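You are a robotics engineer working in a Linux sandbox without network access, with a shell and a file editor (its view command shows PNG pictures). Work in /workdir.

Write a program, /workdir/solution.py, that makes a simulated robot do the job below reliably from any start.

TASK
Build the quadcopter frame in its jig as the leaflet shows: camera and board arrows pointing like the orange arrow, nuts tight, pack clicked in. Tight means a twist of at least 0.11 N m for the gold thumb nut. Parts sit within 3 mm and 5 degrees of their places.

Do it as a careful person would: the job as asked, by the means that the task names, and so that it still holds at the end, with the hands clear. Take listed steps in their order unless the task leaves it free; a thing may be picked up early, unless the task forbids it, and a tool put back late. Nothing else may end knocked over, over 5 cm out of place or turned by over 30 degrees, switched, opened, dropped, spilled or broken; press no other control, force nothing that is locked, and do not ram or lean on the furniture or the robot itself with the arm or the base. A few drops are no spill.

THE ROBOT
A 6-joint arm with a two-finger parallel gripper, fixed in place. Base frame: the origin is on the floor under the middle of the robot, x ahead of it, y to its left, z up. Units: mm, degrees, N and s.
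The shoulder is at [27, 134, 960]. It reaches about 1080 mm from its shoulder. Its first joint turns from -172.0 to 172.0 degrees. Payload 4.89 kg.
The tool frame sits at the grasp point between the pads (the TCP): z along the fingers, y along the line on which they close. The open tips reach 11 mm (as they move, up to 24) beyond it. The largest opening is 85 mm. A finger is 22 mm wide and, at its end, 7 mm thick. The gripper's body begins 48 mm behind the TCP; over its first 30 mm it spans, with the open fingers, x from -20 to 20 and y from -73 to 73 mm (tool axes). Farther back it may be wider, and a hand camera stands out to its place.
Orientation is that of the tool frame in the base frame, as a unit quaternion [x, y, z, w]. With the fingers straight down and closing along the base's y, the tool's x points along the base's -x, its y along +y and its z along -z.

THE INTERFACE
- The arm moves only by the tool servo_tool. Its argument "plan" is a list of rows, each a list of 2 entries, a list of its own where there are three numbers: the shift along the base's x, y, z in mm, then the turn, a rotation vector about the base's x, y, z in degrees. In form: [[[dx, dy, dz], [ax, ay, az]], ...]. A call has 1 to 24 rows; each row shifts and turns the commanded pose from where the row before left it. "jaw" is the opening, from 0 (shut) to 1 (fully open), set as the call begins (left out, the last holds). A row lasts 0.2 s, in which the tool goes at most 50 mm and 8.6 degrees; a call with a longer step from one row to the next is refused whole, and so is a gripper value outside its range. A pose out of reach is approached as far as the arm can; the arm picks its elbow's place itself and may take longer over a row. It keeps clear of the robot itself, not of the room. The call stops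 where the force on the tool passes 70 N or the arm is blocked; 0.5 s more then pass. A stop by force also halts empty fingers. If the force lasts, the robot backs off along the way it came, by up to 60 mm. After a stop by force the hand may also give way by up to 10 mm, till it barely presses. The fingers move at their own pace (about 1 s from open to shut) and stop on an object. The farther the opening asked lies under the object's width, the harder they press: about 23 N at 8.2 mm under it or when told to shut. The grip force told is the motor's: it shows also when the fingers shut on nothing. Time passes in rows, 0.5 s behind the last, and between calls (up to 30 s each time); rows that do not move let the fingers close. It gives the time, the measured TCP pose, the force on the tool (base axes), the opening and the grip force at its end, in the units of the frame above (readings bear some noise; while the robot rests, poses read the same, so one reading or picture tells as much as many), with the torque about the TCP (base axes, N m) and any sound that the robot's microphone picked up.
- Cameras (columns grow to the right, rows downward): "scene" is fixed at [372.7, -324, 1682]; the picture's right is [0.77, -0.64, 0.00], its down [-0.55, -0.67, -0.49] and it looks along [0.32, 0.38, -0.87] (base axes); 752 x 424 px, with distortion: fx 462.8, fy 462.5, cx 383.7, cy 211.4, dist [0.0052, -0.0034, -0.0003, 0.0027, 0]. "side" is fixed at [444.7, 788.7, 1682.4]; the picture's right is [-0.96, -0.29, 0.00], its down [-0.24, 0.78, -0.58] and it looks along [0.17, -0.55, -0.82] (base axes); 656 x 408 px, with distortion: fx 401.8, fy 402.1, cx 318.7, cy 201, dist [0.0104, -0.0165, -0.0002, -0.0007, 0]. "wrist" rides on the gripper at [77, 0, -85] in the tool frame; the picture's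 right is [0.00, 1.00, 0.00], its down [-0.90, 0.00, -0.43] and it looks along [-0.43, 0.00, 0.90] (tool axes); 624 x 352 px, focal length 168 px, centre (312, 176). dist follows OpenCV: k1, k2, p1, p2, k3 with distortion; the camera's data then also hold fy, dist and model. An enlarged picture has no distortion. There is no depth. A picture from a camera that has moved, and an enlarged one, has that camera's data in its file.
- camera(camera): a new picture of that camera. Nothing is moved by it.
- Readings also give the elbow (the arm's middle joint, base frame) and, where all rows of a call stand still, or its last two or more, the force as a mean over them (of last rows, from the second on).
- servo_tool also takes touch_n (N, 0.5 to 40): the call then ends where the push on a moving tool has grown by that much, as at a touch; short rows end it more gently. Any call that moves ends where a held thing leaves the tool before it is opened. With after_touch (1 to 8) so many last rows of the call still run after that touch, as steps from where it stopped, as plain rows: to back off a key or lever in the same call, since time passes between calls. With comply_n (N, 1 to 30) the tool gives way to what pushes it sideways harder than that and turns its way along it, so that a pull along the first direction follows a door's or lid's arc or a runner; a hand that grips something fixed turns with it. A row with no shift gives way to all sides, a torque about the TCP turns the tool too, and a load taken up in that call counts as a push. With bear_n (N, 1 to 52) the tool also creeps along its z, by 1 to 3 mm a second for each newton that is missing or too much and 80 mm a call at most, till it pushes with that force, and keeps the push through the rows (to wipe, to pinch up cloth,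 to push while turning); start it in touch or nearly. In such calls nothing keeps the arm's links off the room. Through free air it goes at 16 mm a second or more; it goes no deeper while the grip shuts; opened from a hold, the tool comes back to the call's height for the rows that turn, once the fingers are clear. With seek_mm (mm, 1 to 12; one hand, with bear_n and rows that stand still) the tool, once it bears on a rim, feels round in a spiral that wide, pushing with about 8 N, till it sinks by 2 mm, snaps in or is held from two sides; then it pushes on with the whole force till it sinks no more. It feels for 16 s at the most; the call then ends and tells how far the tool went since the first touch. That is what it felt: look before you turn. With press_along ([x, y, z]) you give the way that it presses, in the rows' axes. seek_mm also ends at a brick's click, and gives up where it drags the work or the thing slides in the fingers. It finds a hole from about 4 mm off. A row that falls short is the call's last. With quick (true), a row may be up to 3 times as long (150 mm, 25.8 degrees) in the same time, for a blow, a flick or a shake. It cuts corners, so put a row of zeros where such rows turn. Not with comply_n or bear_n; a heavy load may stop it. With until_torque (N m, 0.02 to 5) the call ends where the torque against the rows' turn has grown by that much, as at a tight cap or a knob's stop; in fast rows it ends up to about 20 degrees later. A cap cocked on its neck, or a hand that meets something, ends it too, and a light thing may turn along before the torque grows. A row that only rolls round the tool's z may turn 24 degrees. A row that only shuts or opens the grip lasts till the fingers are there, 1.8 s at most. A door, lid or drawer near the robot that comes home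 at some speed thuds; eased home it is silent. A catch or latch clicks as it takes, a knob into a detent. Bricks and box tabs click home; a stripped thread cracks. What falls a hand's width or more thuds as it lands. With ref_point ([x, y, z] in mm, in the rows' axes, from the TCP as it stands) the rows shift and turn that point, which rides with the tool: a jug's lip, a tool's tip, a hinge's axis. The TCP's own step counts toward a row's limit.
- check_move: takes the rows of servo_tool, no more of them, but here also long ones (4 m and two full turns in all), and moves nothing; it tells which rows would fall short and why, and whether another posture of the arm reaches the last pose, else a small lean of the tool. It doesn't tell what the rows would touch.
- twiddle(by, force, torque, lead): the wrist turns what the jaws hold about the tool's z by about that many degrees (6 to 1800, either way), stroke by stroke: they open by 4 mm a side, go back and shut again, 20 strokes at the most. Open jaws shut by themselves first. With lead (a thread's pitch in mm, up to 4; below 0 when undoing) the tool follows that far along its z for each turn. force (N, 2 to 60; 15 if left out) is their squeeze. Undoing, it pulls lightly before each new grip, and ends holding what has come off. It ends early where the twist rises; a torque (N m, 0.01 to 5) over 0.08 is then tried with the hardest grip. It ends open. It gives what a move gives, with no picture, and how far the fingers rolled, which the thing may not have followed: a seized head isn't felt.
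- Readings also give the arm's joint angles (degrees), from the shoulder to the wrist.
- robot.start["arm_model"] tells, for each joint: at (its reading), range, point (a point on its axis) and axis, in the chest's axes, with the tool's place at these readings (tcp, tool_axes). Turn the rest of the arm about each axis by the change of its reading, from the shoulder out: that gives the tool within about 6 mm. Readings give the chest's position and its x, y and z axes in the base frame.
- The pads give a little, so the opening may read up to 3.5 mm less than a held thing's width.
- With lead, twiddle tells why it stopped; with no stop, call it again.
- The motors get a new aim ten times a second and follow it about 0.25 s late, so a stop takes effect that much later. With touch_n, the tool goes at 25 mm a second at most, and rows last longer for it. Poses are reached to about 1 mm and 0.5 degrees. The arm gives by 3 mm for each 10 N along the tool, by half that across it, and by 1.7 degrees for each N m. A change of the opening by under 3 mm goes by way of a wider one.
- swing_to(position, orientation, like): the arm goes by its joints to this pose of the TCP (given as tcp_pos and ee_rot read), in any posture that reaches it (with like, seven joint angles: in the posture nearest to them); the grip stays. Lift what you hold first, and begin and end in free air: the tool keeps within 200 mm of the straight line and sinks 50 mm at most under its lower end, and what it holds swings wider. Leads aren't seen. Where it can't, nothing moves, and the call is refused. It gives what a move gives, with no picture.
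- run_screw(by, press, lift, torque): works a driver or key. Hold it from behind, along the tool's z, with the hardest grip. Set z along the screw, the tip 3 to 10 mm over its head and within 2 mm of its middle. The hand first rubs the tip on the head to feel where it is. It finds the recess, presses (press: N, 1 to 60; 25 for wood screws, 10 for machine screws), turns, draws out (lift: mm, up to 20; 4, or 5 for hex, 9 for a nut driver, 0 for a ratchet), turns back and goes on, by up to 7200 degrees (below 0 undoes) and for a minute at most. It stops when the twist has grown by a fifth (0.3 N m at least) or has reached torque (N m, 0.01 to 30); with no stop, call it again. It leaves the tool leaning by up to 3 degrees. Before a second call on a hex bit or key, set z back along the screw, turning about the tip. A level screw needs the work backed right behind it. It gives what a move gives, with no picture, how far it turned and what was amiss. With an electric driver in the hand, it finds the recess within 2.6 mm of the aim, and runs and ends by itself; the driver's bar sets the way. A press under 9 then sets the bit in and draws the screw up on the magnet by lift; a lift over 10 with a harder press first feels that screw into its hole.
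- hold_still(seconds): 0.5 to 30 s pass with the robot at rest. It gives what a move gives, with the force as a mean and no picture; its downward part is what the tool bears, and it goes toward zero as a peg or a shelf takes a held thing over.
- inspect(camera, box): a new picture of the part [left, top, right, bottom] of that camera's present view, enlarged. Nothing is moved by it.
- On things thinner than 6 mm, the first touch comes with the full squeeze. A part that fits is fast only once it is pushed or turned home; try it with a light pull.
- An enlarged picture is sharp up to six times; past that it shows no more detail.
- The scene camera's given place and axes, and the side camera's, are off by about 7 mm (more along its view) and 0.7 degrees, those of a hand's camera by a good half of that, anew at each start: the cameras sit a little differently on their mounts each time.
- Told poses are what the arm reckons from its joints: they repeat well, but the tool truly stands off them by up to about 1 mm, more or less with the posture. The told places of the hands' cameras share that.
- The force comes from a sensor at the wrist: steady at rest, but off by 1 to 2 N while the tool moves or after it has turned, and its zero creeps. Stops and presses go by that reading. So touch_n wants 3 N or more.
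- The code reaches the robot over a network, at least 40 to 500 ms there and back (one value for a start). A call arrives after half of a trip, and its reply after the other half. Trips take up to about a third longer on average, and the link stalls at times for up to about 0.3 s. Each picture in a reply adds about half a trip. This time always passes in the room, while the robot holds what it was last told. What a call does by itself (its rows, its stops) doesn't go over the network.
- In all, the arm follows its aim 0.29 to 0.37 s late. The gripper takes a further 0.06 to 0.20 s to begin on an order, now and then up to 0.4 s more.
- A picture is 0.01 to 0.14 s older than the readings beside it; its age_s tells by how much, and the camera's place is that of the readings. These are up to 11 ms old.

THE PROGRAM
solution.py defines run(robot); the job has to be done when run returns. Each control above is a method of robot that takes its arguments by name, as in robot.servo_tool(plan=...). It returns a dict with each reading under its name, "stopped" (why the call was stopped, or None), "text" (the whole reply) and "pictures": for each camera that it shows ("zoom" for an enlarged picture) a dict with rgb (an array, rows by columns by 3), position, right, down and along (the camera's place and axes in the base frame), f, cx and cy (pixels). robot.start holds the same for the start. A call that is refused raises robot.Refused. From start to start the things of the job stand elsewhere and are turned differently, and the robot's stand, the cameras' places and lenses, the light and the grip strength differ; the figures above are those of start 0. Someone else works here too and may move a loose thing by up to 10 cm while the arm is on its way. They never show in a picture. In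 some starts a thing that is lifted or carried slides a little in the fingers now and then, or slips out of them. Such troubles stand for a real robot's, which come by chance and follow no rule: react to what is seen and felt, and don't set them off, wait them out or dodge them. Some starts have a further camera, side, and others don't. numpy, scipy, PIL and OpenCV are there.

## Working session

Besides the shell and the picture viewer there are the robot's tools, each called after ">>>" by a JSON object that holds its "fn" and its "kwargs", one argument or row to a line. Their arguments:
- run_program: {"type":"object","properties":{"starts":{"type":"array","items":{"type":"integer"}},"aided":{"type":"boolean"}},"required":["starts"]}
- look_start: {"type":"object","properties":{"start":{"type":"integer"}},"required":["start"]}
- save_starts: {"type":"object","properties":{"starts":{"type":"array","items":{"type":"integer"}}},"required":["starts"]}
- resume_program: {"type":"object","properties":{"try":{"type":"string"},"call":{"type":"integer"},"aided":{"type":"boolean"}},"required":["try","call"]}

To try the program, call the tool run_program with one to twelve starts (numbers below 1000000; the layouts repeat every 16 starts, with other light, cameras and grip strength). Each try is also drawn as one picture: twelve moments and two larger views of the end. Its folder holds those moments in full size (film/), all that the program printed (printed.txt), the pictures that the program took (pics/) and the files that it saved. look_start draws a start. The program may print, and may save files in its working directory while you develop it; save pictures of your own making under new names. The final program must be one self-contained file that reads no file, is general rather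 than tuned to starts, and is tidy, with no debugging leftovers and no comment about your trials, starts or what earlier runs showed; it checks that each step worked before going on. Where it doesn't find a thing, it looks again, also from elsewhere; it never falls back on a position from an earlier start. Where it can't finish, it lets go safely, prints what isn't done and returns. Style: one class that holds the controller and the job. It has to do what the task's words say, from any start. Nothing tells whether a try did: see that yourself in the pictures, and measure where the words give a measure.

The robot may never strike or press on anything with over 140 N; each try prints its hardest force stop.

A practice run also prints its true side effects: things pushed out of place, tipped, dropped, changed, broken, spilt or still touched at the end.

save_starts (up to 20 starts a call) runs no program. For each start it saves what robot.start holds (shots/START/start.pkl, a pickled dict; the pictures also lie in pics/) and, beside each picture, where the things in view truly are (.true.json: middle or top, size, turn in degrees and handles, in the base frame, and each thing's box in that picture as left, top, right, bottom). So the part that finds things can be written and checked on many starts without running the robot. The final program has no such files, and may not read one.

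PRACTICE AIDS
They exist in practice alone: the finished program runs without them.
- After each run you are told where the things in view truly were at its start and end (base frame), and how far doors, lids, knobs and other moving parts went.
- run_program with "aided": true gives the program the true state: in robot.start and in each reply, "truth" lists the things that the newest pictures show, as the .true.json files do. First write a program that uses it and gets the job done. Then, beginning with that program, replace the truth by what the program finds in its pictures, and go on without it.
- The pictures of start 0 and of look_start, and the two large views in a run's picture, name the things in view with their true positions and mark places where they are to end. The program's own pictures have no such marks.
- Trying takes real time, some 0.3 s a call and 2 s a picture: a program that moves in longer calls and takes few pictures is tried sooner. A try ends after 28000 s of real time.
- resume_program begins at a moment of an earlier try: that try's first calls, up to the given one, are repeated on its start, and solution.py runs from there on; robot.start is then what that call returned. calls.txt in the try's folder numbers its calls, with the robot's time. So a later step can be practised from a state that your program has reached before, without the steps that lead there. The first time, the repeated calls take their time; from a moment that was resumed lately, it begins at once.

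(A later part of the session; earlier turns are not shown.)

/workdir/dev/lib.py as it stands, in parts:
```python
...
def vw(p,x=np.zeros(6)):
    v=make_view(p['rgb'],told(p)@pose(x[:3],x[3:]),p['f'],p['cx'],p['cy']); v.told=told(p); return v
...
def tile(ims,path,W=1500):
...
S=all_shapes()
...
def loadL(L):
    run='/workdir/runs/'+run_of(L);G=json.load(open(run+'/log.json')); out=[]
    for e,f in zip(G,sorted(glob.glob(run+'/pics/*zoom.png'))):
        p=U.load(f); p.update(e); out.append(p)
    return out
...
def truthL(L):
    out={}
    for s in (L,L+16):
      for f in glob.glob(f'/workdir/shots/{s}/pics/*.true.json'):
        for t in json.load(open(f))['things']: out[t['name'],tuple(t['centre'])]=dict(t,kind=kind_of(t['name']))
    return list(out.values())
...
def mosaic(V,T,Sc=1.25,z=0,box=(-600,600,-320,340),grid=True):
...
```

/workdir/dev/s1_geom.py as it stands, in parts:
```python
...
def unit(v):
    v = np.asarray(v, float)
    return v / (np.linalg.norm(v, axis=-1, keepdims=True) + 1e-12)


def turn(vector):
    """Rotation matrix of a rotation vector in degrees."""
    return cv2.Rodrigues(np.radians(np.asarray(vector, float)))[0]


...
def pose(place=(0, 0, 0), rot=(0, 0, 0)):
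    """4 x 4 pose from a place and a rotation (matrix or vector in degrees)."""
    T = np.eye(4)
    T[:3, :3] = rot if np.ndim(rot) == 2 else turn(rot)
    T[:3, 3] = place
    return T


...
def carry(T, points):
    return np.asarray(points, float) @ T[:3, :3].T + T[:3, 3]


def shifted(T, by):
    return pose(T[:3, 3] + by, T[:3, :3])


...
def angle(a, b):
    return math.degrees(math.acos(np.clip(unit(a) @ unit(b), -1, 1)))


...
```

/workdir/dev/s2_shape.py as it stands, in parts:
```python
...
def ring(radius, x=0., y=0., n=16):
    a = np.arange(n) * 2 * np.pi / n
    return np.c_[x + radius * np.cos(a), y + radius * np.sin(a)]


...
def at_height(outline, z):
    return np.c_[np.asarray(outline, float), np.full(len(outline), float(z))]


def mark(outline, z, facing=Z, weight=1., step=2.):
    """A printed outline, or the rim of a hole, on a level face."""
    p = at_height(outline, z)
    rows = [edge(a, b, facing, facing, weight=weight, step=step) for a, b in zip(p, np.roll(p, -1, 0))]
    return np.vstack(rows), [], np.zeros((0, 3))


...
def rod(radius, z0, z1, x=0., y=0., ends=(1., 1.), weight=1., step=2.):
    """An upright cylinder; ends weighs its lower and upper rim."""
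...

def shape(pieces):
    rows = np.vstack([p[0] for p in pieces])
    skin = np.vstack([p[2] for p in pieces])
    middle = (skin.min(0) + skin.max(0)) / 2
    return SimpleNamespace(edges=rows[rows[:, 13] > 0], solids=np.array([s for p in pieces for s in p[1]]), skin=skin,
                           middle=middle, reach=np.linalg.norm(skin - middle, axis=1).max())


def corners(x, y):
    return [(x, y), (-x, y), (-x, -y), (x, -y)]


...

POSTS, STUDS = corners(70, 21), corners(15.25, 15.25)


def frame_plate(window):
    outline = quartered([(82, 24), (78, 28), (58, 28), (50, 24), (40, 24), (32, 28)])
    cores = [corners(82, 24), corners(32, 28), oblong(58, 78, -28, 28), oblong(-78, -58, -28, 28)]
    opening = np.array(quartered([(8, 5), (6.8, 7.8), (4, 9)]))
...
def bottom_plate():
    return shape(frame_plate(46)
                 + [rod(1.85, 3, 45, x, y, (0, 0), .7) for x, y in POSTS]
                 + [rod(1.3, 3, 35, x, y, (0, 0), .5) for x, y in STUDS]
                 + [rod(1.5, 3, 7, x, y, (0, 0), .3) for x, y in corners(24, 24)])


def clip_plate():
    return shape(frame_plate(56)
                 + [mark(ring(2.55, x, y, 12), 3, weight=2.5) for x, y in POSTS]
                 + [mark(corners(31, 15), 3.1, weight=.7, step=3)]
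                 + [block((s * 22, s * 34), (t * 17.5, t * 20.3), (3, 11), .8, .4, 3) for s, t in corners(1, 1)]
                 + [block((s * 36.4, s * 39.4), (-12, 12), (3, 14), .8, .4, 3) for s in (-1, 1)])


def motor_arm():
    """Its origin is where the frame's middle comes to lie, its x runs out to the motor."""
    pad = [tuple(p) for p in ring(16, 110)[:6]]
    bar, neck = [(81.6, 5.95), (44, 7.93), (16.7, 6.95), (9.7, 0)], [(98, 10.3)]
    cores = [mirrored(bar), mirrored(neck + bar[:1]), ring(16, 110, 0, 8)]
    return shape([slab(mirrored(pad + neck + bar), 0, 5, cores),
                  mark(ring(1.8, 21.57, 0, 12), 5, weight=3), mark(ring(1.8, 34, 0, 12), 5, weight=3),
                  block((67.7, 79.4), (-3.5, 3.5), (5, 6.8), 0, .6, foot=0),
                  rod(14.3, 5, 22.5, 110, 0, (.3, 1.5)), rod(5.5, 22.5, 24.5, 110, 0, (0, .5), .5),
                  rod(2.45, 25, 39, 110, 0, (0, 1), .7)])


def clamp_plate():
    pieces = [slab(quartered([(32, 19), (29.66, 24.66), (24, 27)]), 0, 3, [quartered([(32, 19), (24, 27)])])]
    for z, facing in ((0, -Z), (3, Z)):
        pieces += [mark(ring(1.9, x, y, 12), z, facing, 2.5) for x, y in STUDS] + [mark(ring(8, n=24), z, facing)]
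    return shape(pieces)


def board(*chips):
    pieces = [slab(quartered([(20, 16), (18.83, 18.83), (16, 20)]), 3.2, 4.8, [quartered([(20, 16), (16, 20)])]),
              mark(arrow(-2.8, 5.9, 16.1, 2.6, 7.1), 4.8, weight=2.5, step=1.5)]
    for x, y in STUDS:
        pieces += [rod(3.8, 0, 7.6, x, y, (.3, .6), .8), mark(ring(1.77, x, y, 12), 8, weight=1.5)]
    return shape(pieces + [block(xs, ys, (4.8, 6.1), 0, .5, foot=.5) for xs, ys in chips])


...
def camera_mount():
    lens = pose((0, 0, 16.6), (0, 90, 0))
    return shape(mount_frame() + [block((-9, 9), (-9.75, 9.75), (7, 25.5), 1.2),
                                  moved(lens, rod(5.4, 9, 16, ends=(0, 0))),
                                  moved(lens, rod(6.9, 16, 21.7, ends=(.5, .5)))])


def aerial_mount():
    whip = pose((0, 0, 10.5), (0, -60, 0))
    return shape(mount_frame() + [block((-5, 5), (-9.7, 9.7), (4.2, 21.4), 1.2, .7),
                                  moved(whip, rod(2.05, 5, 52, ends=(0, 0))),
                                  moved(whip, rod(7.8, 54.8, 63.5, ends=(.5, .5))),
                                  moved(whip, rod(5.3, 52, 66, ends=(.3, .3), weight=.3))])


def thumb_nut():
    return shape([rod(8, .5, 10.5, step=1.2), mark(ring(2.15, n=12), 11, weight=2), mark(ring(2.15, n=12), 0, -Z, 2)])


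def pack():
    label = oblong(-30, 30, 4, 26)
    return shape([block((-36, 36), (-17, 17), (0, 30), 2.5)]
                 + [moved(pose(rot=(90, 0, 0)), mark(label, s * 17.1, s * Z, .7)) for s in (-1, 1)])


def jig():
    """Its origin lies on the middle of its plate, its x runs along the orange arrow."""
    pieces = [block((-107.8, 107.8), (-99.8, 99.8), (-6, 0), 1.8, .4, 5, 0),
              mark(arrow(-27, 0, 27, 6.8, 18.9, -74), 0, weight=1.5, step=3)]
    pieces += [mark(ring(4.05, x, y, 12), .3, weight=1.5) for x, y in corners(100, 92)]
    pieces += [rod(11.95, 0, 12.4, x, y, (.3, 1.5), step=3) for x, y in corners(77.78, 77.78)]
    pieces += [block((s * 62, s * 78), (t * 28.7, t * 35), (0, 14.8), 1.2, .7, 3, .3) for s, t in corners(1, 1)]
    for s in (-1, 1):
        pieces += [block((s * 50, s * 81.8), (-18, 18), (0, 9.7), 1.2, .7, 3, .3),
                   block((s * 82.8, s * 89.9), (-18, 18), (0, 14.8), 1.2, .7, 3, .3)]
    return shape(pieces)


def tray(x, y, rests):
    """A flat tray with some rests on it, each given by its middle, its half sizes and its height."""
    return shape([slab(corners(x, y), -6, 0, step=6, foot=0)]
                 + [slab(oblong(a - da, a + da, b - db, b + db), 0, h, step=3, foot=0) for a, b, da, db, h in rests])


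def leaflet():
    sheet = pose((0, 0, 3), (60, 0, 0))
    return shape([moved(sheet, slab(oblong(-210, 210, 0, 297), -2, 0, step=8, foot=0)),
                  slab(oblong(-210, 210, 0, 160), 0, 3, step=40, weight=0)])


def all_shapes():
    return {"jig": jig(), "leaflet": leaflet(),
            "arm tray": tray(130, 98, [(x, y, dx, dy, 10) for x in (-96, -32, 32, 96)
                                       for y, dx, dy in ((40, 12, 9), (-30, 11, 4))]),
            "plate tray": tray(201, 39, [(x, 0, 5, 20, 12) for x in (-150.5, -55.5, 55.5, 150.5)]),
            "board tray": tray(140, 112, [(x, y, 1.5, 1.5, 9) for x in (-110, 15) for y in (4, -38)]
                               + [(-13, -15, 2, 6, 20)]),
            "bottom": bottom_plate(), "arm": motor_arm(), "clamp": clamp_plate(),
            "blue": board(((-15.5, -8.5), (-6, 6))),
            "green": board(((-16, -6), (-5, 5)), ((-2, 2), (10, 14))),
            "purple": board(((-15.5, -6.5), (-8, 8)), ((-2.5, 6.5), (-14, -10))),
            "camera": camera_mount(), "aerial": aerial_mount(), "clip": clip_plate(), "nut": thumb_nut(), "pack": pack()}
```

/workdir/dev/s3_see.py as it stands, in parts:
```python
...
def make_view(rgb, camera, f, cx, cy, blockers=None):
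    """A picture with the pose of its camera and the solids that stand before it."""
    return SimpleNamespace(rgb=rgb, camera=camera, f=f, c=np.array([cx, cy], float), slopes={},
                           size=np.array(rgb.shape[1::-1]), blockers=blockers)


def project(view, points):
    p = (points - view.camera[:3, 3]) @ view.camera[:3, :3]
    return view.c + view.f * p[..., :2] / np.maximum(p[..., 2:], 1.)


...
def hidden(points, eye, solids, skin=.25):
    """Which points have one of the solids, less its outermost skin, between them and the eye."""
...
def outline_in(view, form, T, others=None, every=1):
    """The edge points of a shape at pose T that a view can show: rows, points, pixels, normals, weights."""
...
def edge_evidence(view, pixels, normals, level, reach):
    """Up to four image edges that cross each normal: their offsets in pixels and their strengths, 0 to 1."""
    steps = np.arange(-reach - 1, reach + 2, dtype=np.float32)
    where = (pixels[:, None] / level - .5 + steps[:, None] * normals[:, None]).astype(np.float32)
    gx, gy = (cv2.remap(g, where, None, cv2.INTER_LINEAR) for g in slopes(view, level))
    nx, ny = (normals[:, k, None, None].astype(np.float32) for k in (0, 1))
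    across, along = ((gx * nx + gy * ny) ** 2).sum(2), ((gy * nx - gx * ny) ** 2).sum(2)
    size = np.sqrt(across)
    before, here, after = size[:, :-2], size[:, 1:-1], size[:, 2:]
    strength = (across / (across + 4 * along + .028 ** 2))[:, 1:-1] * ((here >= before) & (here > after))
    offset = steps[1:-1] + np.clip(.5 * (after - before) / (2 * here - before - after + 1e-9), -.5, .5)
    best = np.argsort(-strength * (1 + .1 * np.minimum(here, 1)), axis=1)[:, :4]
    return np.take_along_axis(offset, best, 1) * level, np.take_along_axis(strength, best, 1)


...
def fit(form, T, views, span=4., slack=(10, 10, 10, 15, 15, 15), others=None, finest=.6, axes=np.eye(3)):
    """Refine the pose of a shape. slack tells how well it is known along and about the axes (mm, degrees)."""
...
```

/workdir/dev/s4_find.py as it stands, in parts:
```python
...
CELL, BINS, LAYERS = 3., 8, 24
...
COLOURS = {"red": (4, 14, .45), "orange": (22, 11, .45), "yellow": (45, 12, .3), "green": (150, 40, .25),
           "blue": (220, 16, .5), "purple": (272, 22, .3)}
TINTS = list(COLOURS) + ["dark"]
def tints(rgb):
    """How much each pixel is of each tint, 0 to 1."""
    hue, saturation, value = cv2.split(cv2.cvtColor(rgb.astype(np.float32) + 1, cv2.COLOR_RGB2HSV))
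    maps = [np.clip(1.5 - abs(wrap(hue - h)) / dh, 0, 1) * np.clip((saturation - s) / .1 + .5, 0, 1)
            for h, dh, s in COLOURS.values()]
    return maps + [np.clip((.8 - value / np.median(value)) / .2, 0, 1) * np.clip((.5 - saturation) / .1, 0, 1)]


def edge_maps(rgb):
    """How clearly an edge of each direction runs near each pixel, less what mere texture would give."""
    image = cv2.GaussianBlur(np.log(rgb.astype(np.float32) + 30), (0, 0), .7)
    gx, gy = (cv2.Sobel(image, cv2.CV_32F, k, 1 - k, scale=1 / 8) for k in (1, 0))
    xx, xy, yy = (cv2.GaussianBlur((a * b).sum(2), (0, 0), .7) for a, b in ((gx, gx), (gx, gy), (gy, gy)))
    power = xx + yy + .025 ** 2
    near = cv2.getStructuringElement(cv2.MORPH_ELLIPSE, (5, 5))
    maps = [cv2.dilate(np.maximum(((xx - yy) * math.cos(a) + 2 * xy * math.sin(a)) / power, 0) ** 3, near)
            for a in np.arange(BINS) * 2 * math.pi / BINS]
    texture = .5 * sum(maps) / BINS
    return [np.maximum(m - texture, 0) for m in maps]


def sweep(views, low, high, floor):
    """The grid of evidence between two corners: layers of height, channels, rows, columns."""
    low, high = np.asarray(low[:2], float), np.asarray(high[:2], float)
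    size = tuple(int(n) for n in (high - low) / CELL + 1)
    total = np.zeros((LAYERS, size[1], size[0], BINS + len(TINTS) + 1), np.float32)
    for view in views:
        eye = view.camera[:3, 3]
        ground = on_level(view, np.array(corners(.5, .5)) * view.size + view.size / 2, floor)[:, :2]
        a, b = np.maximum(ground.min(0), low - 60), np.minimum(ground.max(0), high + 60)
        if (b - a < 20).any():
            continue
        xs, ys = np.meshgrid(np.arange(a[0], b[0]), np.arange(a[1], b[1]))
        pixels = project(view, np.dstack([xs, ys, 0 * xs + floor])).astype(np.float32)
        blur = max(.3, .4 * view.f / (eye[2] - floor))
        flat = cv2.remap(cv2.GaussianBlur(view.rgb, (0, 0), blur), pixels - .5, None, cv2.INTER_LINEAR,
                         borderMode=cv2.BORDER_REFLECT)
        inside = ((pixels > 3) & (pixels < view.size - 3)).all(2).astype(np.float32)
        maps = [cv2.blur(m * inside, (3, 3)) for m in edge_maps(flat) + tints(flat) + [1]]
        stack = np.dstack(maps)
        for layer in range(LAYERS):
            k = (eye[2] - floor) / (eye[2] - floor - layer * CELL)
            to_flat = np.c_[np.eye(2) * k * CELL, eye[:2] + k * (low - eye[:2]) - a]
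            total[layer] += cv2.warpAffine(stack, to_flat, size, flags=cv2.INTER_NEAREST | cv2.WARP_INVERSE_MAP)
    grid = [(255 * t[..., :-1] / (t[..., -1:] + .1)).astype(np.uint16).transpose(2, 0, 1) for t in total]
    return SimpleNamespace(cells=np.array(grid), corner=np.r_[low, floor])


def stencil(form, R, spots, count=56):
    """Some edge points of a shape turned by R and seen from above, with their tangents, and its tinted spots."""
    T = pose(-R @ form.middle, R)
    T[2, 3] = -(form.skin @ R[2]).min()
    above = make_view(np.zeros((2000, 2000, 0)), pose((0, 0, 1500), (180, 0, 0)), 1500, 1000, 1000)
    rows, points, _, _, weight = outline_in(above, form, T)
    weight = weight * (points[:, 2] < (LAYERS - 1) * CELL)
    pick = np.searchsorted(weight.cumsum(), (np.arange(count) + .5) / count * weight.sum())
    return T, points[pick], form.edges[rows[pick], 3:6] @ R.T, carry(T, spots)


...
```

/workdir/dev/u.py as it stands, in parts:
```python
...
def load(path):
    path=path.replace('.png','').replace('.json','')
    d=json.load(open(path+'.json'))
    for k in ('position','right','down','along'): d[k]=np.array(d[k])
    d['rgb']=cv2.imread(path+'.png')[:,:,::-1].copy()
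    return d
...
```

View /tmp/v.png

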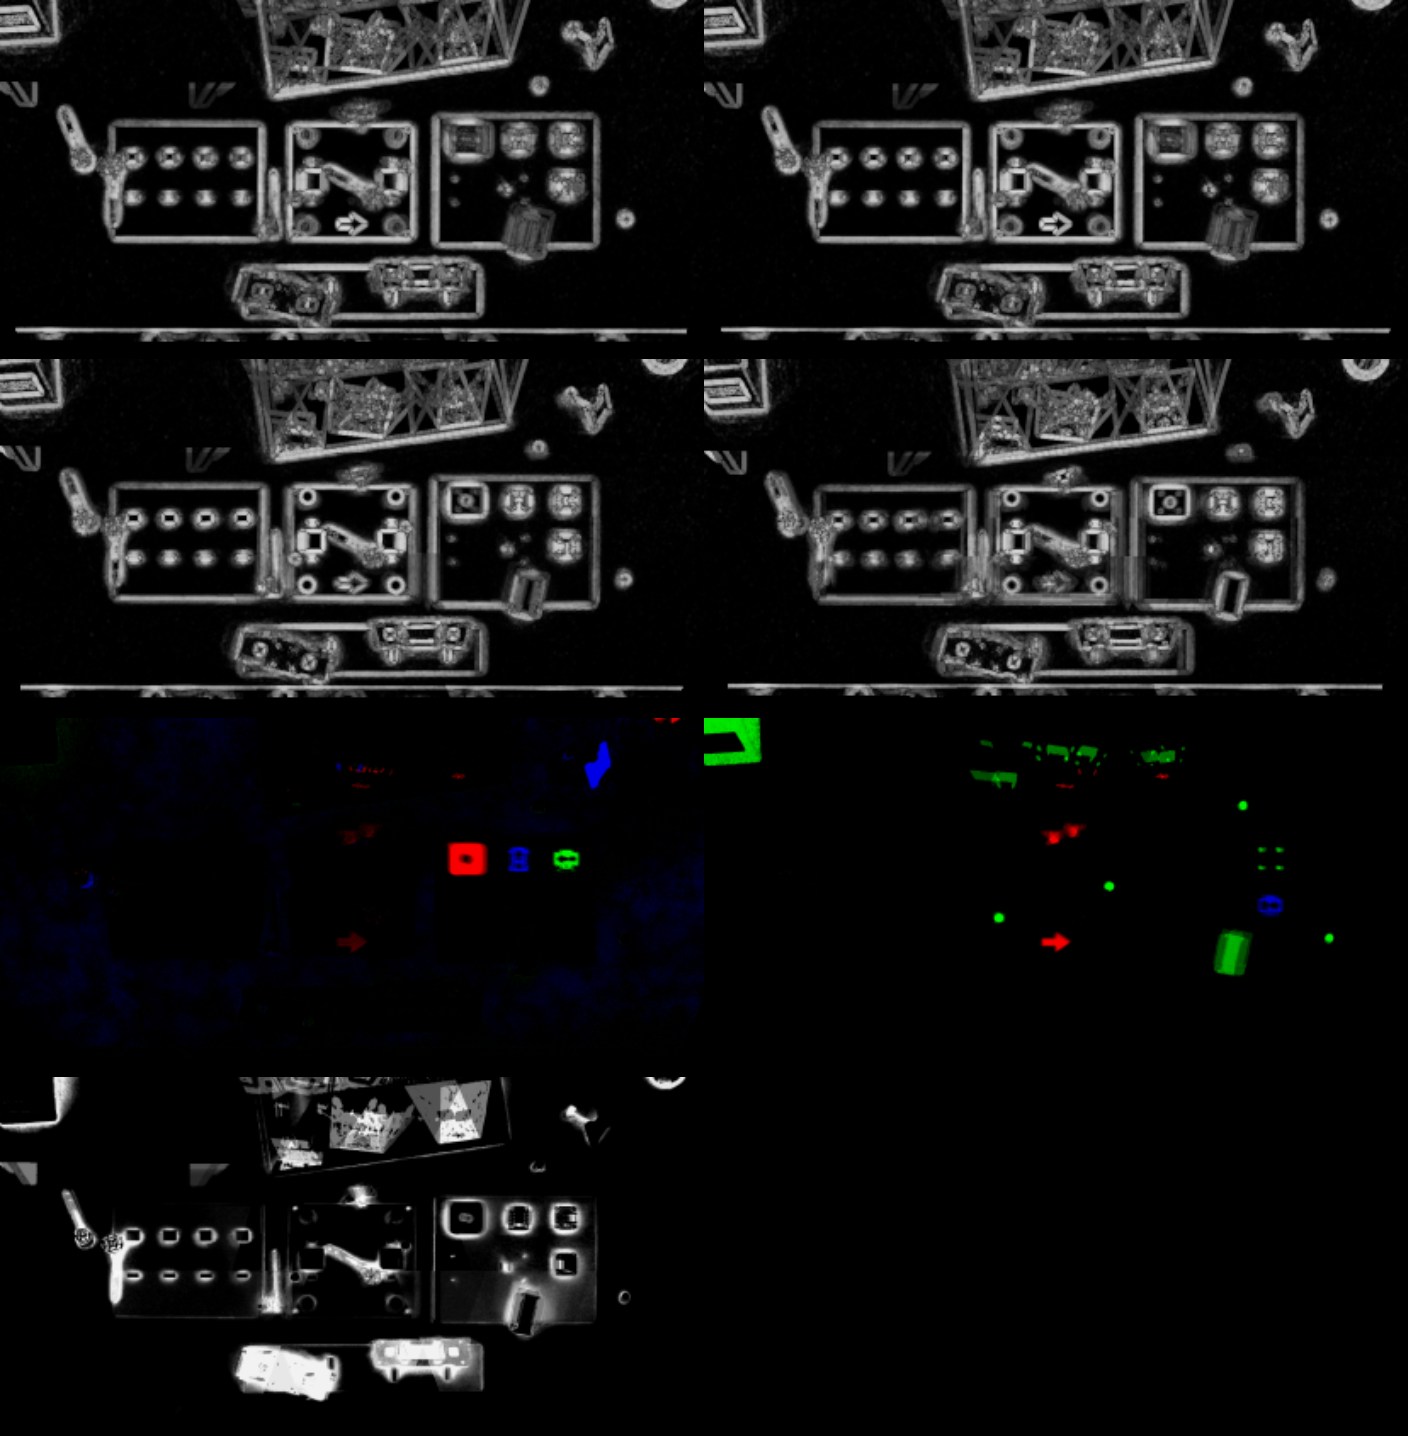

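```bash
cd /workdir/dev; python - <<'E'
s=open('s4_find.py').read()
i=s.index('def stencil')
s=s[:i]+'''def stencil(form, R, count=56):
    """Some edge points of a shape that is turned by R and seen from above, and their tangents."""
    T = pose(-R @ form.middle, R)
    T[2, 3] = -(form.skin @ R[2]).min()
    above = make_view(np.zeros((2000, 2000, 0)), pose((0, -300 * (form.reach > 250), 1500), (180, 0, 0)), 1500, 1000, 1000)
    rows, points, _, _, weight = outline_in(above, form, T)
    weight = weight * (points[:, 2] < (LAYERS - 1) * CELL)
    pick = np.searchsorted(weight.cumsum(), (np.arange(count) + .5) / count * weight.sum())
    return T, points[pick], form.edges[rows[pick], 3:6] @ R.T


def slide(grid, form, count):
    """The likeliest poses of a shape in a grid, among the ways in which it may lie."""
    layers, channels, height, width = grid.cells.shape
    margin = int(form.reach / CELL + 2) * (width + 1)
    used = grid.cells[:, list(range(BINS)) + [BINS + TINTS.index(form.tint)]]
    flat = np.pad(used.reshape(layers, BINS + 1, -1), ((0, 0), (0, 0), (margin, margin)))
    best, which, poses = np.zeros(height * width, np.uint16), np.zeros(height * width, np.int32), []
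    for lean in form.leans:
        T, points, tangents = stencil(form, turn(lean))
        points = np.r_[points, carry(T, form.spots)]
        for yaw in np.linspace(0, form.period, int(form.period * form.reach / 320) + 4, endpoint=False):
            R = turn(yaw * Z)
            t = tangents @ R.T
            bins = np.round((np.arctan2(t[:, 1], t[:, 0]) / math.pi + .5) * BINS).astype(int) % BINS
            channel = list(bins) + [BINS] * len(form.spots)
            for lift in form.lifts:
                cell = np.round((points @ R.T + lift * Z) / CELL).astype(int)
                score = np.zeros_like(best)
                for c, z, at in zip(channel, cell[:, 2].clip(0, layers - 1), margin + cell[:, 1] * width + cell[:, 0]):
                    score += flat[z, c, at:at + len(score)]
                np.putmask(which, score > best, len(poses))
                np.maximum(best, score, out=best)
                poses.append(pose(lift * Z, R) @ T)
    best, found = best.reshape(height, width), []
    for _ in range(count):
        y, x = np.unravel_index(best.argmax(), best.shape)
        found.append(shifted(poses[which[y * width + x]], grid.corner + (x * CELL, y * CELL, 0)))
        best[max(y - 2, 0):y + 3, max(x - 2, 0):x + 3] = 0
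    return found


def tinted(form, T, views, others=None):
    """The share of a shape's spots that show its tint."""
    samples = [np.zeros((0, 3))]
    for view in views:
        points = carry(T, form.spots)
        pixels = project(view, points)
        keep = ((pixels > 1) & (pixels < view.size - 1)).all(1)
        for solids in (view.blockers, others):
            keep[keep] = ~hidden(points[keep], view.camera[:3, 3], solids)
        samples.append(view.rgb[pixels[keep, 1].astype(int), pixels[keep, 0].astype(int)])
    samples = np.vstack(samples)
    if form.tint == "dark" or not len(samples):
        return 1.
    return float(tints(samples[None])[TINTS.index(form.tint)].mean())


def nearest_views(views, form, T, count=4):
    """The views that hold most of a shape."""
    def worth(view):
        pixels = project(view, carry(T, form.skin[::7]))
        share = ((pixels > 0) & (pixels < view.size)).all(1).mean()
        return share * view.f / np.linalg.norm(carry(T, form.middle) - view.camera[:3, 3])
    return [v for v in sorted(views, key=worth, reverse=True)[:count] if worth(v) > 0]


def search(grid, form, views, tries, others=None):
    """Fits of a shape at its likeliest places in a grid, the best first, each with its merit."""
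    fits = []
    for T in slide(grid, form, tries):
        near = nearest_views(views, form, T)
        found = fit(form, T, near, 6, form.slack, others, 1.5)
        found.merit = found.score * min(1, tinted(form, found.T, near, others) / .4) * min(1, found.seen / form.reach / 4)
        fits.append(found)
    return sorted(fits, key=lambda f: -f.merit)

'''
open('s4_find.py','w').write(s)
s=open('s2_shape.py').read()
s=s.replace('''def shape(pieces):
''','''def shape(pieces, tint="dark", spots=(), period=360, leans=((0, 0, 0),), lifts=(0,), slack=(9, 9, 9, 12, 12, 12)):
    """A thing's model. Its spots show its tint; it looks the same after a turn by period degrees;
    leans are the turns in which it may come to rest, lifts the heights over the table."""
''').replace('''middle=middle, reach=np.linalg.norm(skin - middle, axis=1).max())''','''middle=middle, reach=np.linalg.norm(skin - middle, axis=1).max(), tint=tint,
                           spots=np.reshape(spots, (-1, 3)), period=period, leans=leans, lifts=lifts, slack=slack)


def lattice(*axes):
    return np.array(list(itertools.product(*axes)), float)''')
s=s.replace('''POSTS, STUDS = corners(70, 21), corners(15.25, 15.25)
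''','''POSTS, STUDS = corners(70, 21), corners(15.25, 15.25)
FIXED = (20, 20, 1, .1, .1, 6)
PLATE = dict(spots=lattice((-72, -30, 0, 30, 72), (-12, 12), (3,)), period=180, lifts=(0, 6, 17),
             leans=lattice((-16, 0, 16), (-19, -12, -6, 0, 6, 12, 19), (0,)))
TUBES = lattice((-3, 3), (-24, -14, 14, 24), (12, 26))
''')
s=s.replace("for x, y in corners(24, 24)])","for x, y in corners(24, 24)], **PLATE)")
s=s.replace(".8, .4, 3) for s in (-1, 1)])",".8, .4, 3) for s in (-1, 1)], **PLATE)")
s=s.replace("rod(2.45, 25, 39, 110, 0, (0, 1), .7)])","""rod(2.45, 25, 39, 110, 0, (0, 1), .7)],
                 spots=lattice(range(16, 100, 8), (0,), (3,)), lifts=(0, 6, 15),
                 leans=np.r_[lattice((0,), range(-21, 22, 7), (0,)), lattice((-92, 92), (-6,), (0,))])""")
s=s.replace('''mark(ring(8, n=24), z, facing)]
    return shape(pieces)''','''mark(ring(8, n=24), z, facing)]
    return shape(pieces, "red", lattice((-24, -10, 10, 24), (-20, -8, 8, 20), (3,)), 180, lifts=(0, 6, 17))''')
s=s.replace("def board(*chips)","def board(tint, *chips)").replace('''for xs, ys in chips])''','''for xs, ys in chips], tint,
                 lattice((-8, -4, 8, 14), (-8.5, 8.5), (4.8,)), lifts=(0, 6, 15))''')
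s=s.replace('"blue": board(','"blue": board("blue", ').replace('"green": board(','"green": board("green", ').replace('"purple": board(','"purple": board("purple", ')
s=s.replace("rod(6.9, 16, 21.7, ends=(.5, .5)))])","""rod(6.9, 16, 21.7, ends=(.5, .5)))],
                 "orange", TUBES, lifts=(0, 6), leans=np.r_[lattice((0,), (-90, -20, 0, 20, 50), (0,)), [(-12, 0, 0), (12, 0, 0)]])""")
s=s.replace("weight=.3))])","""weight=.3))],
                 "blue", TUBES, lifts=(0, 6), leans=lattice((-12, 0, 12), (-45, -33, -20, 0), (0,)))""")
s=s.replace("mark(ring(2.15, n=12), 0, -Z, 2)])","""mark(ring(2.15, n=12), 0, -Z, 2)],
                 "yellow", np.tile(at_height(ring(5, n=6), 8), (4, 1)), lifts=(0, 6, 15), leans=lattice((0, 30, 90), (0,), (0,)))""")
s=s.replace("s * Z, .7)) for s in (-1, 1)])","""s * Z, .7)) for s in (-1, 1)],
                 "yellow", lattice(range(-30, 31, 12), (-10, 0, 10), (29,)), 180, lattice((-12, 0, 12), (-10, 0, 10), (0,)), (0, 6))""")
s=s.replace('''1.2, .7, 3, .3)]
    return shape(pieces)''','''1.2, .7, 3, .3)]
    return shape(pieces, "orange", lattice(range(-20, 20, 6), (-74,), (0,)), slack=(20, 20, 10, .1, .1, 6))''')
s=s.replace("for a, b, da, db, h in rests])","for a, b, da, db, h in rests],\n                 slack=FIXED)").replace("step=40, weight=0)])","step=40, weight=0)], slack=FIXED)")
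open('s2_shape.py','w').write(s)
E
cat > t8.py <<'E'
exec(open('/workdir/dev/lib.py').read())
C=pickle.load(open('calibs.pkl','rb'))
for L in eval(sys.argv[1]):
    x,T=C[L];V=[vw(p,x) for p in loadL(L) if p['tag'] in('survey','jig0')]
    t=time.time();g=sweep(V,T[:3,3]-(310,620,0),T[:3,3]+(320,620,0),T[2,3]-6);tr=truthL(L);items=[]
    for k in (sys.argv[2].split(',') if len(sys.argv)>2 else S):
        t=time.time();f=S[k];n={'arm':4,'nut':4}.get(k,1)
        F=search(g,f,V,8+6*n);keep=[]
        for r in F:
            c=carry(r.T,f.middle)
            if all(np.linalg.norm(c-carry(q.T,f.middle))>f.reach*.6 for q in keep): keep.append(r)
        s=f'{L} {k} {time.time()-t:.1f}s '
        for r in keep[:n+1]:
            c=carry(r.T,f.middle);d=min([np.linalg.norm(c-t['centre']) for t in tr if t['kind']==k] or [-1])
            s+=f'| {r.merit:.2f} '+(f'{(inv(T)@r.T)[:3,3].round(0)}' if d<0 else f'd{d:.0f} t{angle(r.T[:3,2],Z):.0f}')
        print(s);items+=[(f,r.T) for r in keep[:n]]
E
python t8.py "(3,)"
```

```text
3 jig 0.4s | 0.72 [-0.  0. -0.]| 0.31 [   0. -156.    0.]
3 leaflet 0.3s | 0.70 [ 69. 182.  -5.]| 0.07 [106. 179.  -6.]
3 arm tray 0.3s | 0.45 [-290.   -2.    1.]| 0.33 [19. -0.  2.]
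3 plate tray 0.3s | 0.34 [ 74. 220.   1.]| 0.32 [-94. -61.  -1.]
3 board tray 0.3s | 0.53 [290.   4.  -2.]| 0.48 [ 10. -12.  -1.]
3 bottom 2.3s | 0.49 d1 t1| 0.34 d246 t18
3 arm 1.6s | 0.62 d1 t92| 0.55 d2 t0| 0.48 d144 t94| 0.44 d165 t95| 0.44 d3 t4
3 clamp 0.2s | 0.66 d1 t1| 0.22 d26 t13
3 blue 0.2s | 0.53 d1 t2| 0.28 d17 t14
3 green 0.2s | 0.54 d1 t0| 0.28 d22 t12
3 purple 0.3s | 0.56 d1 t1| 0.30 d18 t8
3 camera 0.5s | 0.48 d0 t1| 0.26 d26 t17
3 aerial 0.8s | 0.53 d5 t33| 0.25 d33 t30
3 clip 1.8s | 0.58 d2 t29| 0.26 d245 t6
3 nut 0.2s | 0.71 d1 t5| 0.63 d1 t4| 0.53 d2 t27| 0.46 d7 t25| 0.41 d578 t87
3 pack 0.3s | 0.68 [-565.  260.   11.]| 0.58 [-598.  269.   -2.]
```

```bash
cd /workdir/dev; python - <<'E'
s=open('s3_see.py').read()
s=s.replace("size=np.array(rgb.shape[1::-1]), blockers=blockers)","size=np.array(rgb.shape[1::-1]), blockers=blockers, fresh=np.ones(rgb.shape[:2], np.float32))")
s=s.replace("""[:, 1:-1] * ((here >= before) & (here > after))
""","""[:, 1:-1] * ((here >= before) & (here > after))
    strength *= cv2.remap(view.fresh, (where[:, 1:-1] + .5) * level - .5, None, cv2.INTER_NEAREST)
""")
open('s3_see.py','w').write(s)
s=open('s4_find.py').read()
s=s.replace("""        maps = [cv2.blur(m * inside, (3, 3)) for m in edge_maps(flat) + tints(flat) + [1]]
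        stack = np.dstack(maps)
""","""        fresh = cv2.remap(view.fresh, pixels - .5, None, cv2.INTER_NEAREST)
        maps = edge_maps(flat, fresh) + [m * fresh for m in tints(flat)] + [1]
        stack = np.dstack([cv2.blur(m * inside, (3, 3)) for m in maps])
""")
s=s.replace("def edge_maps(rgb)","def edge_maps(rgb, fresh)").replace("** 3, near)","** 3 * fresh, near)")
s=s.replace('''def nearest_views''','''def claim(views, form, T, whole=False):
    """Mark the outline of a known thing in some views, or the whole of it, so that it counts less for others."""
    for view in views:
        if whole:
            cv2.fillConvexPoly(view.fresh, cv2.convexHull(project(view, carry(T, form.skin)).astype(np.int32)), .2)
            continue
        _, _, pixels, normals, _ = outline_in(view, form, T)
        along = normals[:, ::-1] * (4, -4)
        cv2.polylines(view.fresh, np.stack([pixels - along, pixels + along], 1).astype(np.int32), False, .2, 4)


def nearest_views''')
s=s.replace("""        found = fit(form, T, near, 6, form.slack, others, 1.5)
""","""        found = fit(form, T, near, 6, form.slack, others, 1.5)
        if found.score > .25:
            found = max(found, fit(form, found.T, near, 4, form.slack, others, 1.5), key=lambda f: f.score)
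""")
open('s4_find.py','w').write(s)
E
cat > t8.py <<'E'
exec(open('/workdir/dev/lib.py').read())
C=pickle.load(open('calibs.pkl','rb'))
ims=[]
for L in eval(sys.argv[1]):
    x,T=C[L];V=[vw(p,x) for p in loadL(L) if p['tag'] in('survey','jig0')];t=time.time()
    tr=truthL(L);items=[];s=f'L{L}: '
    sw=lambda: sweep(V,T[:3,3]-(310,620,0),T[:3,3]+(320,620,0),T[2,3]-6)
    claim(V,S['jig'],T);stage=[['leaflet','board tray'],['arm tray','plate tray'],['clamp','blue','green','purple','camera','aerial','clip','bottom','pack'],['arm','nut']]
    W=[]
    for ks in stage:
      g=sw()
      for k in ks:
        f=S[k];n={'arm':4,'nut':4}.get(k,1)
        F=search(g,f,V,8+8*n);keep=[]
        for r in F:
            c=carry(r.T,f.middle);j=carry(inv(T),c)
            if k=='pack' and j[0]<-480 and j[1]>200: continue
            if all(np.linalg.norm(c-carry(q.T,f.middle))>f.reach*.6 for q in keep): keep.append(r)
        s+=f' {k}'
        for i,r in enumerate(keep[:n+1]):
            c=carry(r.T,f.middle);d=min([np.linalg.norm(c-t['centre']) for t in tr if t['kind']==k] or [-1])
            s+=(f' {r.merit*100:.0f}' if i<n else f'/{r.merit*100:.0f}')+(f'!d{d:.0f}' if i<n and d>3 and k!='aerial' or i<n and d>8 or i==n and 0<d<8 else '')
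        items+=[(f,r.T) for r in keep[:n]];W+=[(k,r.T) for r in keep[:n]]
        for r in keep[:n]: claim(V,f,r.T,k=='leaflet')
    print(s,f'{time.time()-t:.0f}s',flush=True)
    pickle.dump(W,open(f'/workdir/dev/world{L}.pkl','wb'))
    im=mosaic(V,T,.64,4,grid=0)
    for f,Tt in items:
        q=carry(inv(T)@Tt,f.edges[:,:3]);q=((q[:,:2]-(-600,340))*(.64,-.64)).astype(int)
        q=q[(q>=0).all(1)&(q<im.shape[1::-1]).all(1)];im[q[:,1],q[:,0]]=(0,255,0)
    cv2.imwrite(f'/tmp/m{L}.png',im[:,:,::-1])
E
export OMP_NUM_THREADS=1; python t8.py "range(0,8)" > /tmp/a.txt 2>&1 & python t8.py "range(8,16)" > /tmp/b.txt 2>&1; wait; cat /tmp/a.txt /tmp/b.txt
```

```text
L0:  leaflet 87/19 board tray 64/49 arm tray 54/29 plate tray 27/26 clamp 82/23 blue 64/20 green 62/31 purple 66/31 camera 56/24 aerial 60/19 clip 61/38 bottom 57/17 pack 89 arm 67 52 51 50!d385/45 nut 77 76 71 66/50 18s
L1:  leaflet 79/9 board tray 48/38 arm tray 45/33 plate tray 32 clamp 66/20 blue 52/24 green 56/27 purple 54/28 camera 48/22 aerial 49/24 clip 46/26 bottom 53/15 pack 65 arm 53 51!d91 49!d259 47!d9/46 nut 70 64!d5 59!d123 57!d645/52!d3 16s
L2:  leaflet 82/50 board tray 52/39 arm tray 50/33 plate tray 40 clamp 72/16 blue 19/17 green 57/28 purple 55/29 camera 50/6 aerial 45/13 clip 51/35 bottom 54/15 pack 71 arm 58 53!d165 48!d168 43!d286/41 nut 73 69!d6 65 61/53 16s
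L3:  leaflet 71/7 board tray 53/47 arm tray 46/30 plate tray 26/25 clamp 66/25 blue 53/28 green 54/28 purple 56/30 camera 48/26 aerial 55/25 clip 36/24 bottom 46/17 pack 49 arm 61 55 50 39!d148/34!d5 nut 71 63 55 45!d7/41 17s
L4:  leaflet 82/0 board tray 67/43 arm tray 51/30 plate tray 35 clamp 78/27 blue 61/32 green 65/32 purple 67/19 camera 66/10 aerial 64/23 clip 55/28 bottom 60/18 pack 76 arm 76 60 54 50/44 nut 73 72 66 58/53 17s
L5:  leaflet 95/13 board tray 72/34 arm tray 49/30 plate tray 30/23 clamp 81/26 blue 67/30 green 70/31 purple 73/35 camera 74/32 aerial 73/27 clip 59/39 bottom 60/15 pack 82 arm 67 62 61 53/41 nut 86 83 78 55!d630/52 17s
L6:  leaflet 86/53 board tray 65/42 arm tray 52/29 plate tray 41 clamp 83/22 blue 62/19 green 62/30 purple 64/32 camera 68/27 aerial 65/37 clip 62/49 bottom 79/19 pack 73 arm 66 61 54!d537 54/48 nut 87 78 78 53/52 16s
L7:  leaflet 86/5 board tray 63/39 arm tray 55/32 plate tray 35 clamp 82/25 blue 64/32 green 67/33 purple 69/34 camera 70/22 aerial 61/27 clip 68/22 bottom 61/20 pack 51 arm 76 64 52 43!d37/41 nut 78 77 64 61/54 18s
L8:  leaflet 79/6 board tray 58/37 arm tray 49/28 plate tray 27 clamp 67/21 blue 55/18 green 54/28 purple 56/28 camera 56/5 aerial 58/16 clip 46/36 bottom 54/14 pack 66 arm 59 49 46!d231 44/42!d1 nut 80 65 64 55!d660/40!d1 17s
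L9:  leaflet 84/48 board tray 68/46 arm tray 51/31 plate tray 42 clamp 77/19 blue 15!d180/14 green 64/30 purple 63/34 camera 57/24 aerial 42/17 clip 52/37 bottom 57/17 pack 72 arm 68 48!d430 47!d319 47!d390/37 nut 64 64 46 46!d792/39!d4 16s
L10:  leaflet 88/5 board tray 59/44 arm tray 55/29 plate tray 35 clamp 77/22 blue 37/18 green 59/32 purple 64/32 camera 72/0 aerial 72/21 clip 59/39 bottom 63/17 pack 58 arm 73 65 63 34!d92/32 nut 84 70 59!d627 50!d19/49 15s
L11:  leaflet 93/0 board tray 56/56 arm tray 48/30 plate tray 41 clamp 79/22 blue 66/36 green 66/27 purple 69/22 camera 63/23 aerial 60/18 clip 54/44 bottom 65/15 pack 61 arm 59 57 55 50/44 nut 81 76 71 66/54 16s
L12:  leaflet 95/40 board tray 59/46 arm tray 53/32 plate tray 45 clamp 84/20 blue 68/33 green 70/32 purple 72/32 camera 75/0 aerial 72/27 clip 60/43 bottom 65/16 pack 79 arm 73 70 52 51/43 nut 84 80 79 71/52 17s
L13:  leaflet 94/0 board tray 64/50 arm tray 53/26 plate tray 42 clamp 80/21 blue 40/18 green 65/31 purple 66/33 camera 59/9 aerial 61/21 clip 66/42 bottom 66/21 pack 76/49 arm 67 63 51!d158 45!d154/42 nut 86 79 69 63!d3/52 16s
L14:  leaflet 86/48 board tray 59/27 arm tray 51/27 plate tray 39 clamp 79/20 blue 64/30 green 64/32 purple 67/33 camera 63/40 aerial 58/24 clip 60/35 bottom 56/20 pack 72/47 arm 60 53 52!d412 49/49!d0 nut 76 68 58!d20 58!d7/56!d3 17s
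L15:  leaflet 95/36 board tray 63/32 arm tray 59/28 plate tray 37 clamp 79/20 blue 20/16 green 63/33 purple 66/22 camera 60/1 aerial 65/27 clip 61/32 bottom 61/14 pack 93 arm 54 53 41!d454 40!d350/39 nut 83 77 52 52!d587/42 17s
```

```bash
cd /workdir/dev; python - <<'E'
exec(open('/workdir/dev/lib.py').read())
tile([cv2.imread(f'/tmp/m{L}.png')[:,:,::-1] for L in (1,2,3,9,10,15)],'/tmp/v.png',1600)
E
```

```text
(no output)
```

View /tmp/v.png

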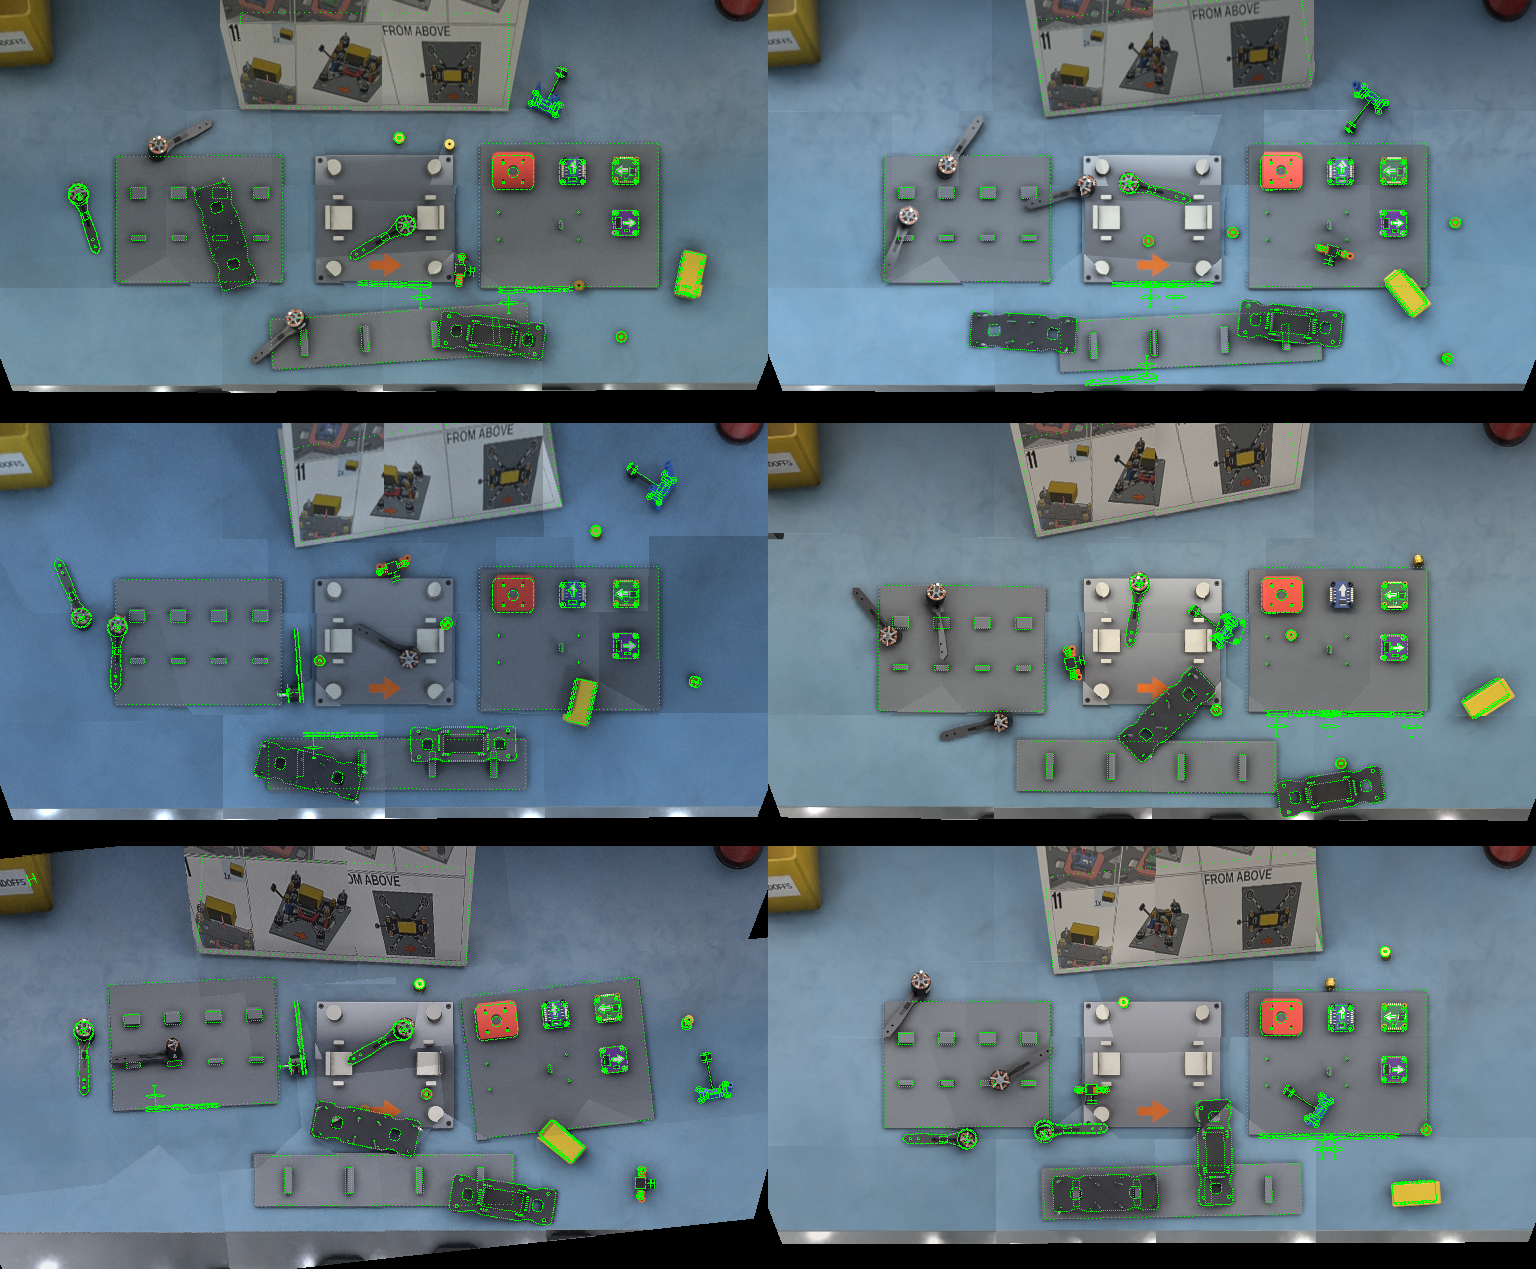

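```bash
cd /workdir/dev; python - <<'E'
s=open('s4_find.py').read()
s=s.replace('"blue": (220, 16, .5),','"blue": (218, 16, .55), "navy": (226, 20, .3),')
s=s.replace('''    return maps + [np.clip((.8 - value / np.median(value)) / .2, 0, 1) * np.clip((.5 - saturation) / .1, 0, 1)]''',
'''    dark = np.clip((.8 - value / np.percentile(value[::4, ::4], 60)) / .2, 0, 1) * np.clip((.55 - saturation) / .1, 0, 1)
    return maps + [cv2.dilate(dark.astype(np.float32), np.ones((3, 3)))]''')
s=s.replace('''        best[max(y - 2, 0):y + 3, max(x - 2, 0):x + 3] = 0
''','''        for r, share in ((2, 0), (int(form.reach * .6 / CELL) + 2, .93)):
            best[max(y - r, 0):y + r + 1, max(x - r, 0):x + r + 1] *= share
''').replace("best, found = best.reshape(height, width), []","best, found = best.reshape(height, width).astype(float), []")
i=s.index('def tinted');j=s.index('def claim')
s=s[:i]+'''def tinted(form, T, views):
    """How well a shape at pose T stands out by its tint, 0 to 1: its spots show it and its surroundings don't."""
    inner, outer = [], []
    for view in views:
        if form.tint not in view.tints:
            view.tints.update(zip(TINTS, ((255 * m).astype(np.uint8) for m in tints(view.rgb))))
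        skin = project(view, carry(T, form.skin))
        rim = cv2.convexHull(skin.astype(np.float32))[:, 0]
        scale = view.f / np.linalg.norm(carry(T, form.middle) - view.camera[:3, 3])
        halo = rim + unit(rim - skin.mean(0)) * 7 * scale
        for pixels, samples in ((project(view, carry(T, form.spots)), inner), (halo, outer)):
            x, y = pixels[((pixels > 0) & (pixels < view.size)).all(1)].astype(int).T
            samples += list(view.tints[form.tint][y, x] / 255)
    if not inner or not outer:
        return 1.
    return min(1, np.mean(inner) / (.6 if form.tint == "dark" else .45)) * min(1, 1.35 - np.mean(outer) * (form.tint != "navy"))


'''+s[j:]
s=s.replace("min(1, tinted(form, found.T, near, others) / .4)","tinted(form, found.T, near)")
open('s4_find.py','w').write(s)
s=open('s3_see.py').read()
s=s.replace("slopes={},","slopes={}, tints={},");open('s3_see.py','w').write(s)
s=open('s2_shape.py').read()
s=s.replace('board("blue", ','board("navy", ').replace("spots=lattice(range(16, 100, 8), (0,), (3,)),","spots=np.r_[lattice(range(16, 100, 10), (0,), (3,)), lattice((101, 110, 119), (-8, 0, 8), (12, 20))],\n                ")
open('s2_shape.py','w').write(s)
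E
sed -i "/k=='pack' and j/d" t8.py
export OMP_NUM_THREADS=1; python t8.py "range(0,8)" > /tmp/a.txt 2>&1 & python t8.py "range(8,16)" > /tmp/b.txt 2>&1; wait; cat /tmp/a.txt /tmp/b.txt | sed 's/leaflet.*plate tray/pt/; s/clamp [^ ]* //; s/green.*purple [^ ]* //'
```

```text
L0:  pt 27/26 blue 64/20 camera 56/0 aerial 60/16 clip 53/36 bottom 57/14 pack 89/38 arm 67 51 51!d305 47!d52/27 nut 77 76 71 66/50 18s
L1:  pt 32/30 blue 52/24 camera 48/16 aerial 49/24 clip 42/19 bottom 41/15 pack 65/32 arm 55 53 51!d3 37!d163/33!d7 nut 70 64!d5 57!d645 52/47!d2 17s
L2:  pt 40/25 blue 55/18 camera 50/11 aerial 45/14 clip 51/35 bottom 54/15 pack 71/33 arm 58 49!d533 42!d414 39!d4/24!d4 nut 73 69!d6 65 61/53 14s
L3:  pt 26/25 blue 53/28 camera 48/6 aerial 49/22 clip 32/21 bottom 39/18 pack 49/41 arm 61 55 44 34!d5/32 nut 71 63 55 45!d7/41 14s
L4:  pt 35/28 blue 61/29 camera 66/13 aerial 64/22 clip 53/25 bottom 46/18 pack 76/34 arm 76 60 50 45!d138/40 nut 73 72 66 58/53 14s
L5:  pt 30/23 blue 67/22 camera 74/30 aerial 73/27 clip 48/29 bottom 54/17 pack 82/38 arm 67 61 52 49!d244/48!d1 nut 86 83 78 55!d630/26 16s
L6:  pt 41/21 blue 62/32 camera 68/30 aerial 65/37 clip 60/49 bottom 79/22 pack 73/38 arm 66 55 54 54/49 nut 87 78 78 53/46 16s
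L7:  pt 35/28 blue 64/30 camera 70/11 aerial 61/27 clip 68/26 bottom 61/20 pack 51/30 arm 76 64 39!d77 39/27 nut 78 77 64 61/54 18s
L8:  pt 27/21 blue 55/18 camera 56/9 aerial 58/16 clip 46/36 bottom 54/17 pack 66/29 arm 58 49 47!d248 45/34 nut 80 65 64 55!d660/40!d1 17s
L9:  pt 42/26 blue 59/20 camera 57/21 aerial 59/18 clip 52/37 bottom 57/17 pack 72/29 arm 68 57 46!d347 38!d219/37 nut 64 64 46 46!d792/39!d4 17s
L10:  pt 35/31 blue 59/33 camera 72/0 aerial 72/18 clip 59/39 bottom 63/17 pack 58/27 arm 73 65 63 41!d296/40 nut 84 70 50!d19 49/37 15s
L11:  pt 41/24 blue 66/28 camera 63/21 aerial 60/16 clip 52/44 bottom 65/14 pack 61/33 arm 61 59 51 30!d273/29 nut 81 76 71 66/54 15s
L12:  pt 45/28 blue 68/33 camera 75/0 aerial 72/28 clip 53/43 bottom 65/15 pack 79/37 arm 73 70 42!d294 38!d214/31 nut 84 80 79 71/52 15s
L13:  pt 42/26 blue 66/28 camera 59/8 aerial 61/18 clip 66/39 bottom 65/21 pack 76/31 arm 67 63 43!d177 42/29 nut 86 79 69 63!d3/52 16s
L14:  pt 39/27 blue 64/30 camera 63/40 aerial 58/24 clip 60/34 bottom 55/21 pack 72/47 arm 60 53 49!d577 46!d230/46!d0 nut 76 68 58!d20 58!d7/56!d3 17s
L15:  pt 37/31 blue 65/30 camera 60/4 aerial 65/29 clip 61/22 bottom 43/21 pack 93/31 arm 59 54 34!d179 27!d57/27 nut 83 77 52 52!d587/42 18s
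```

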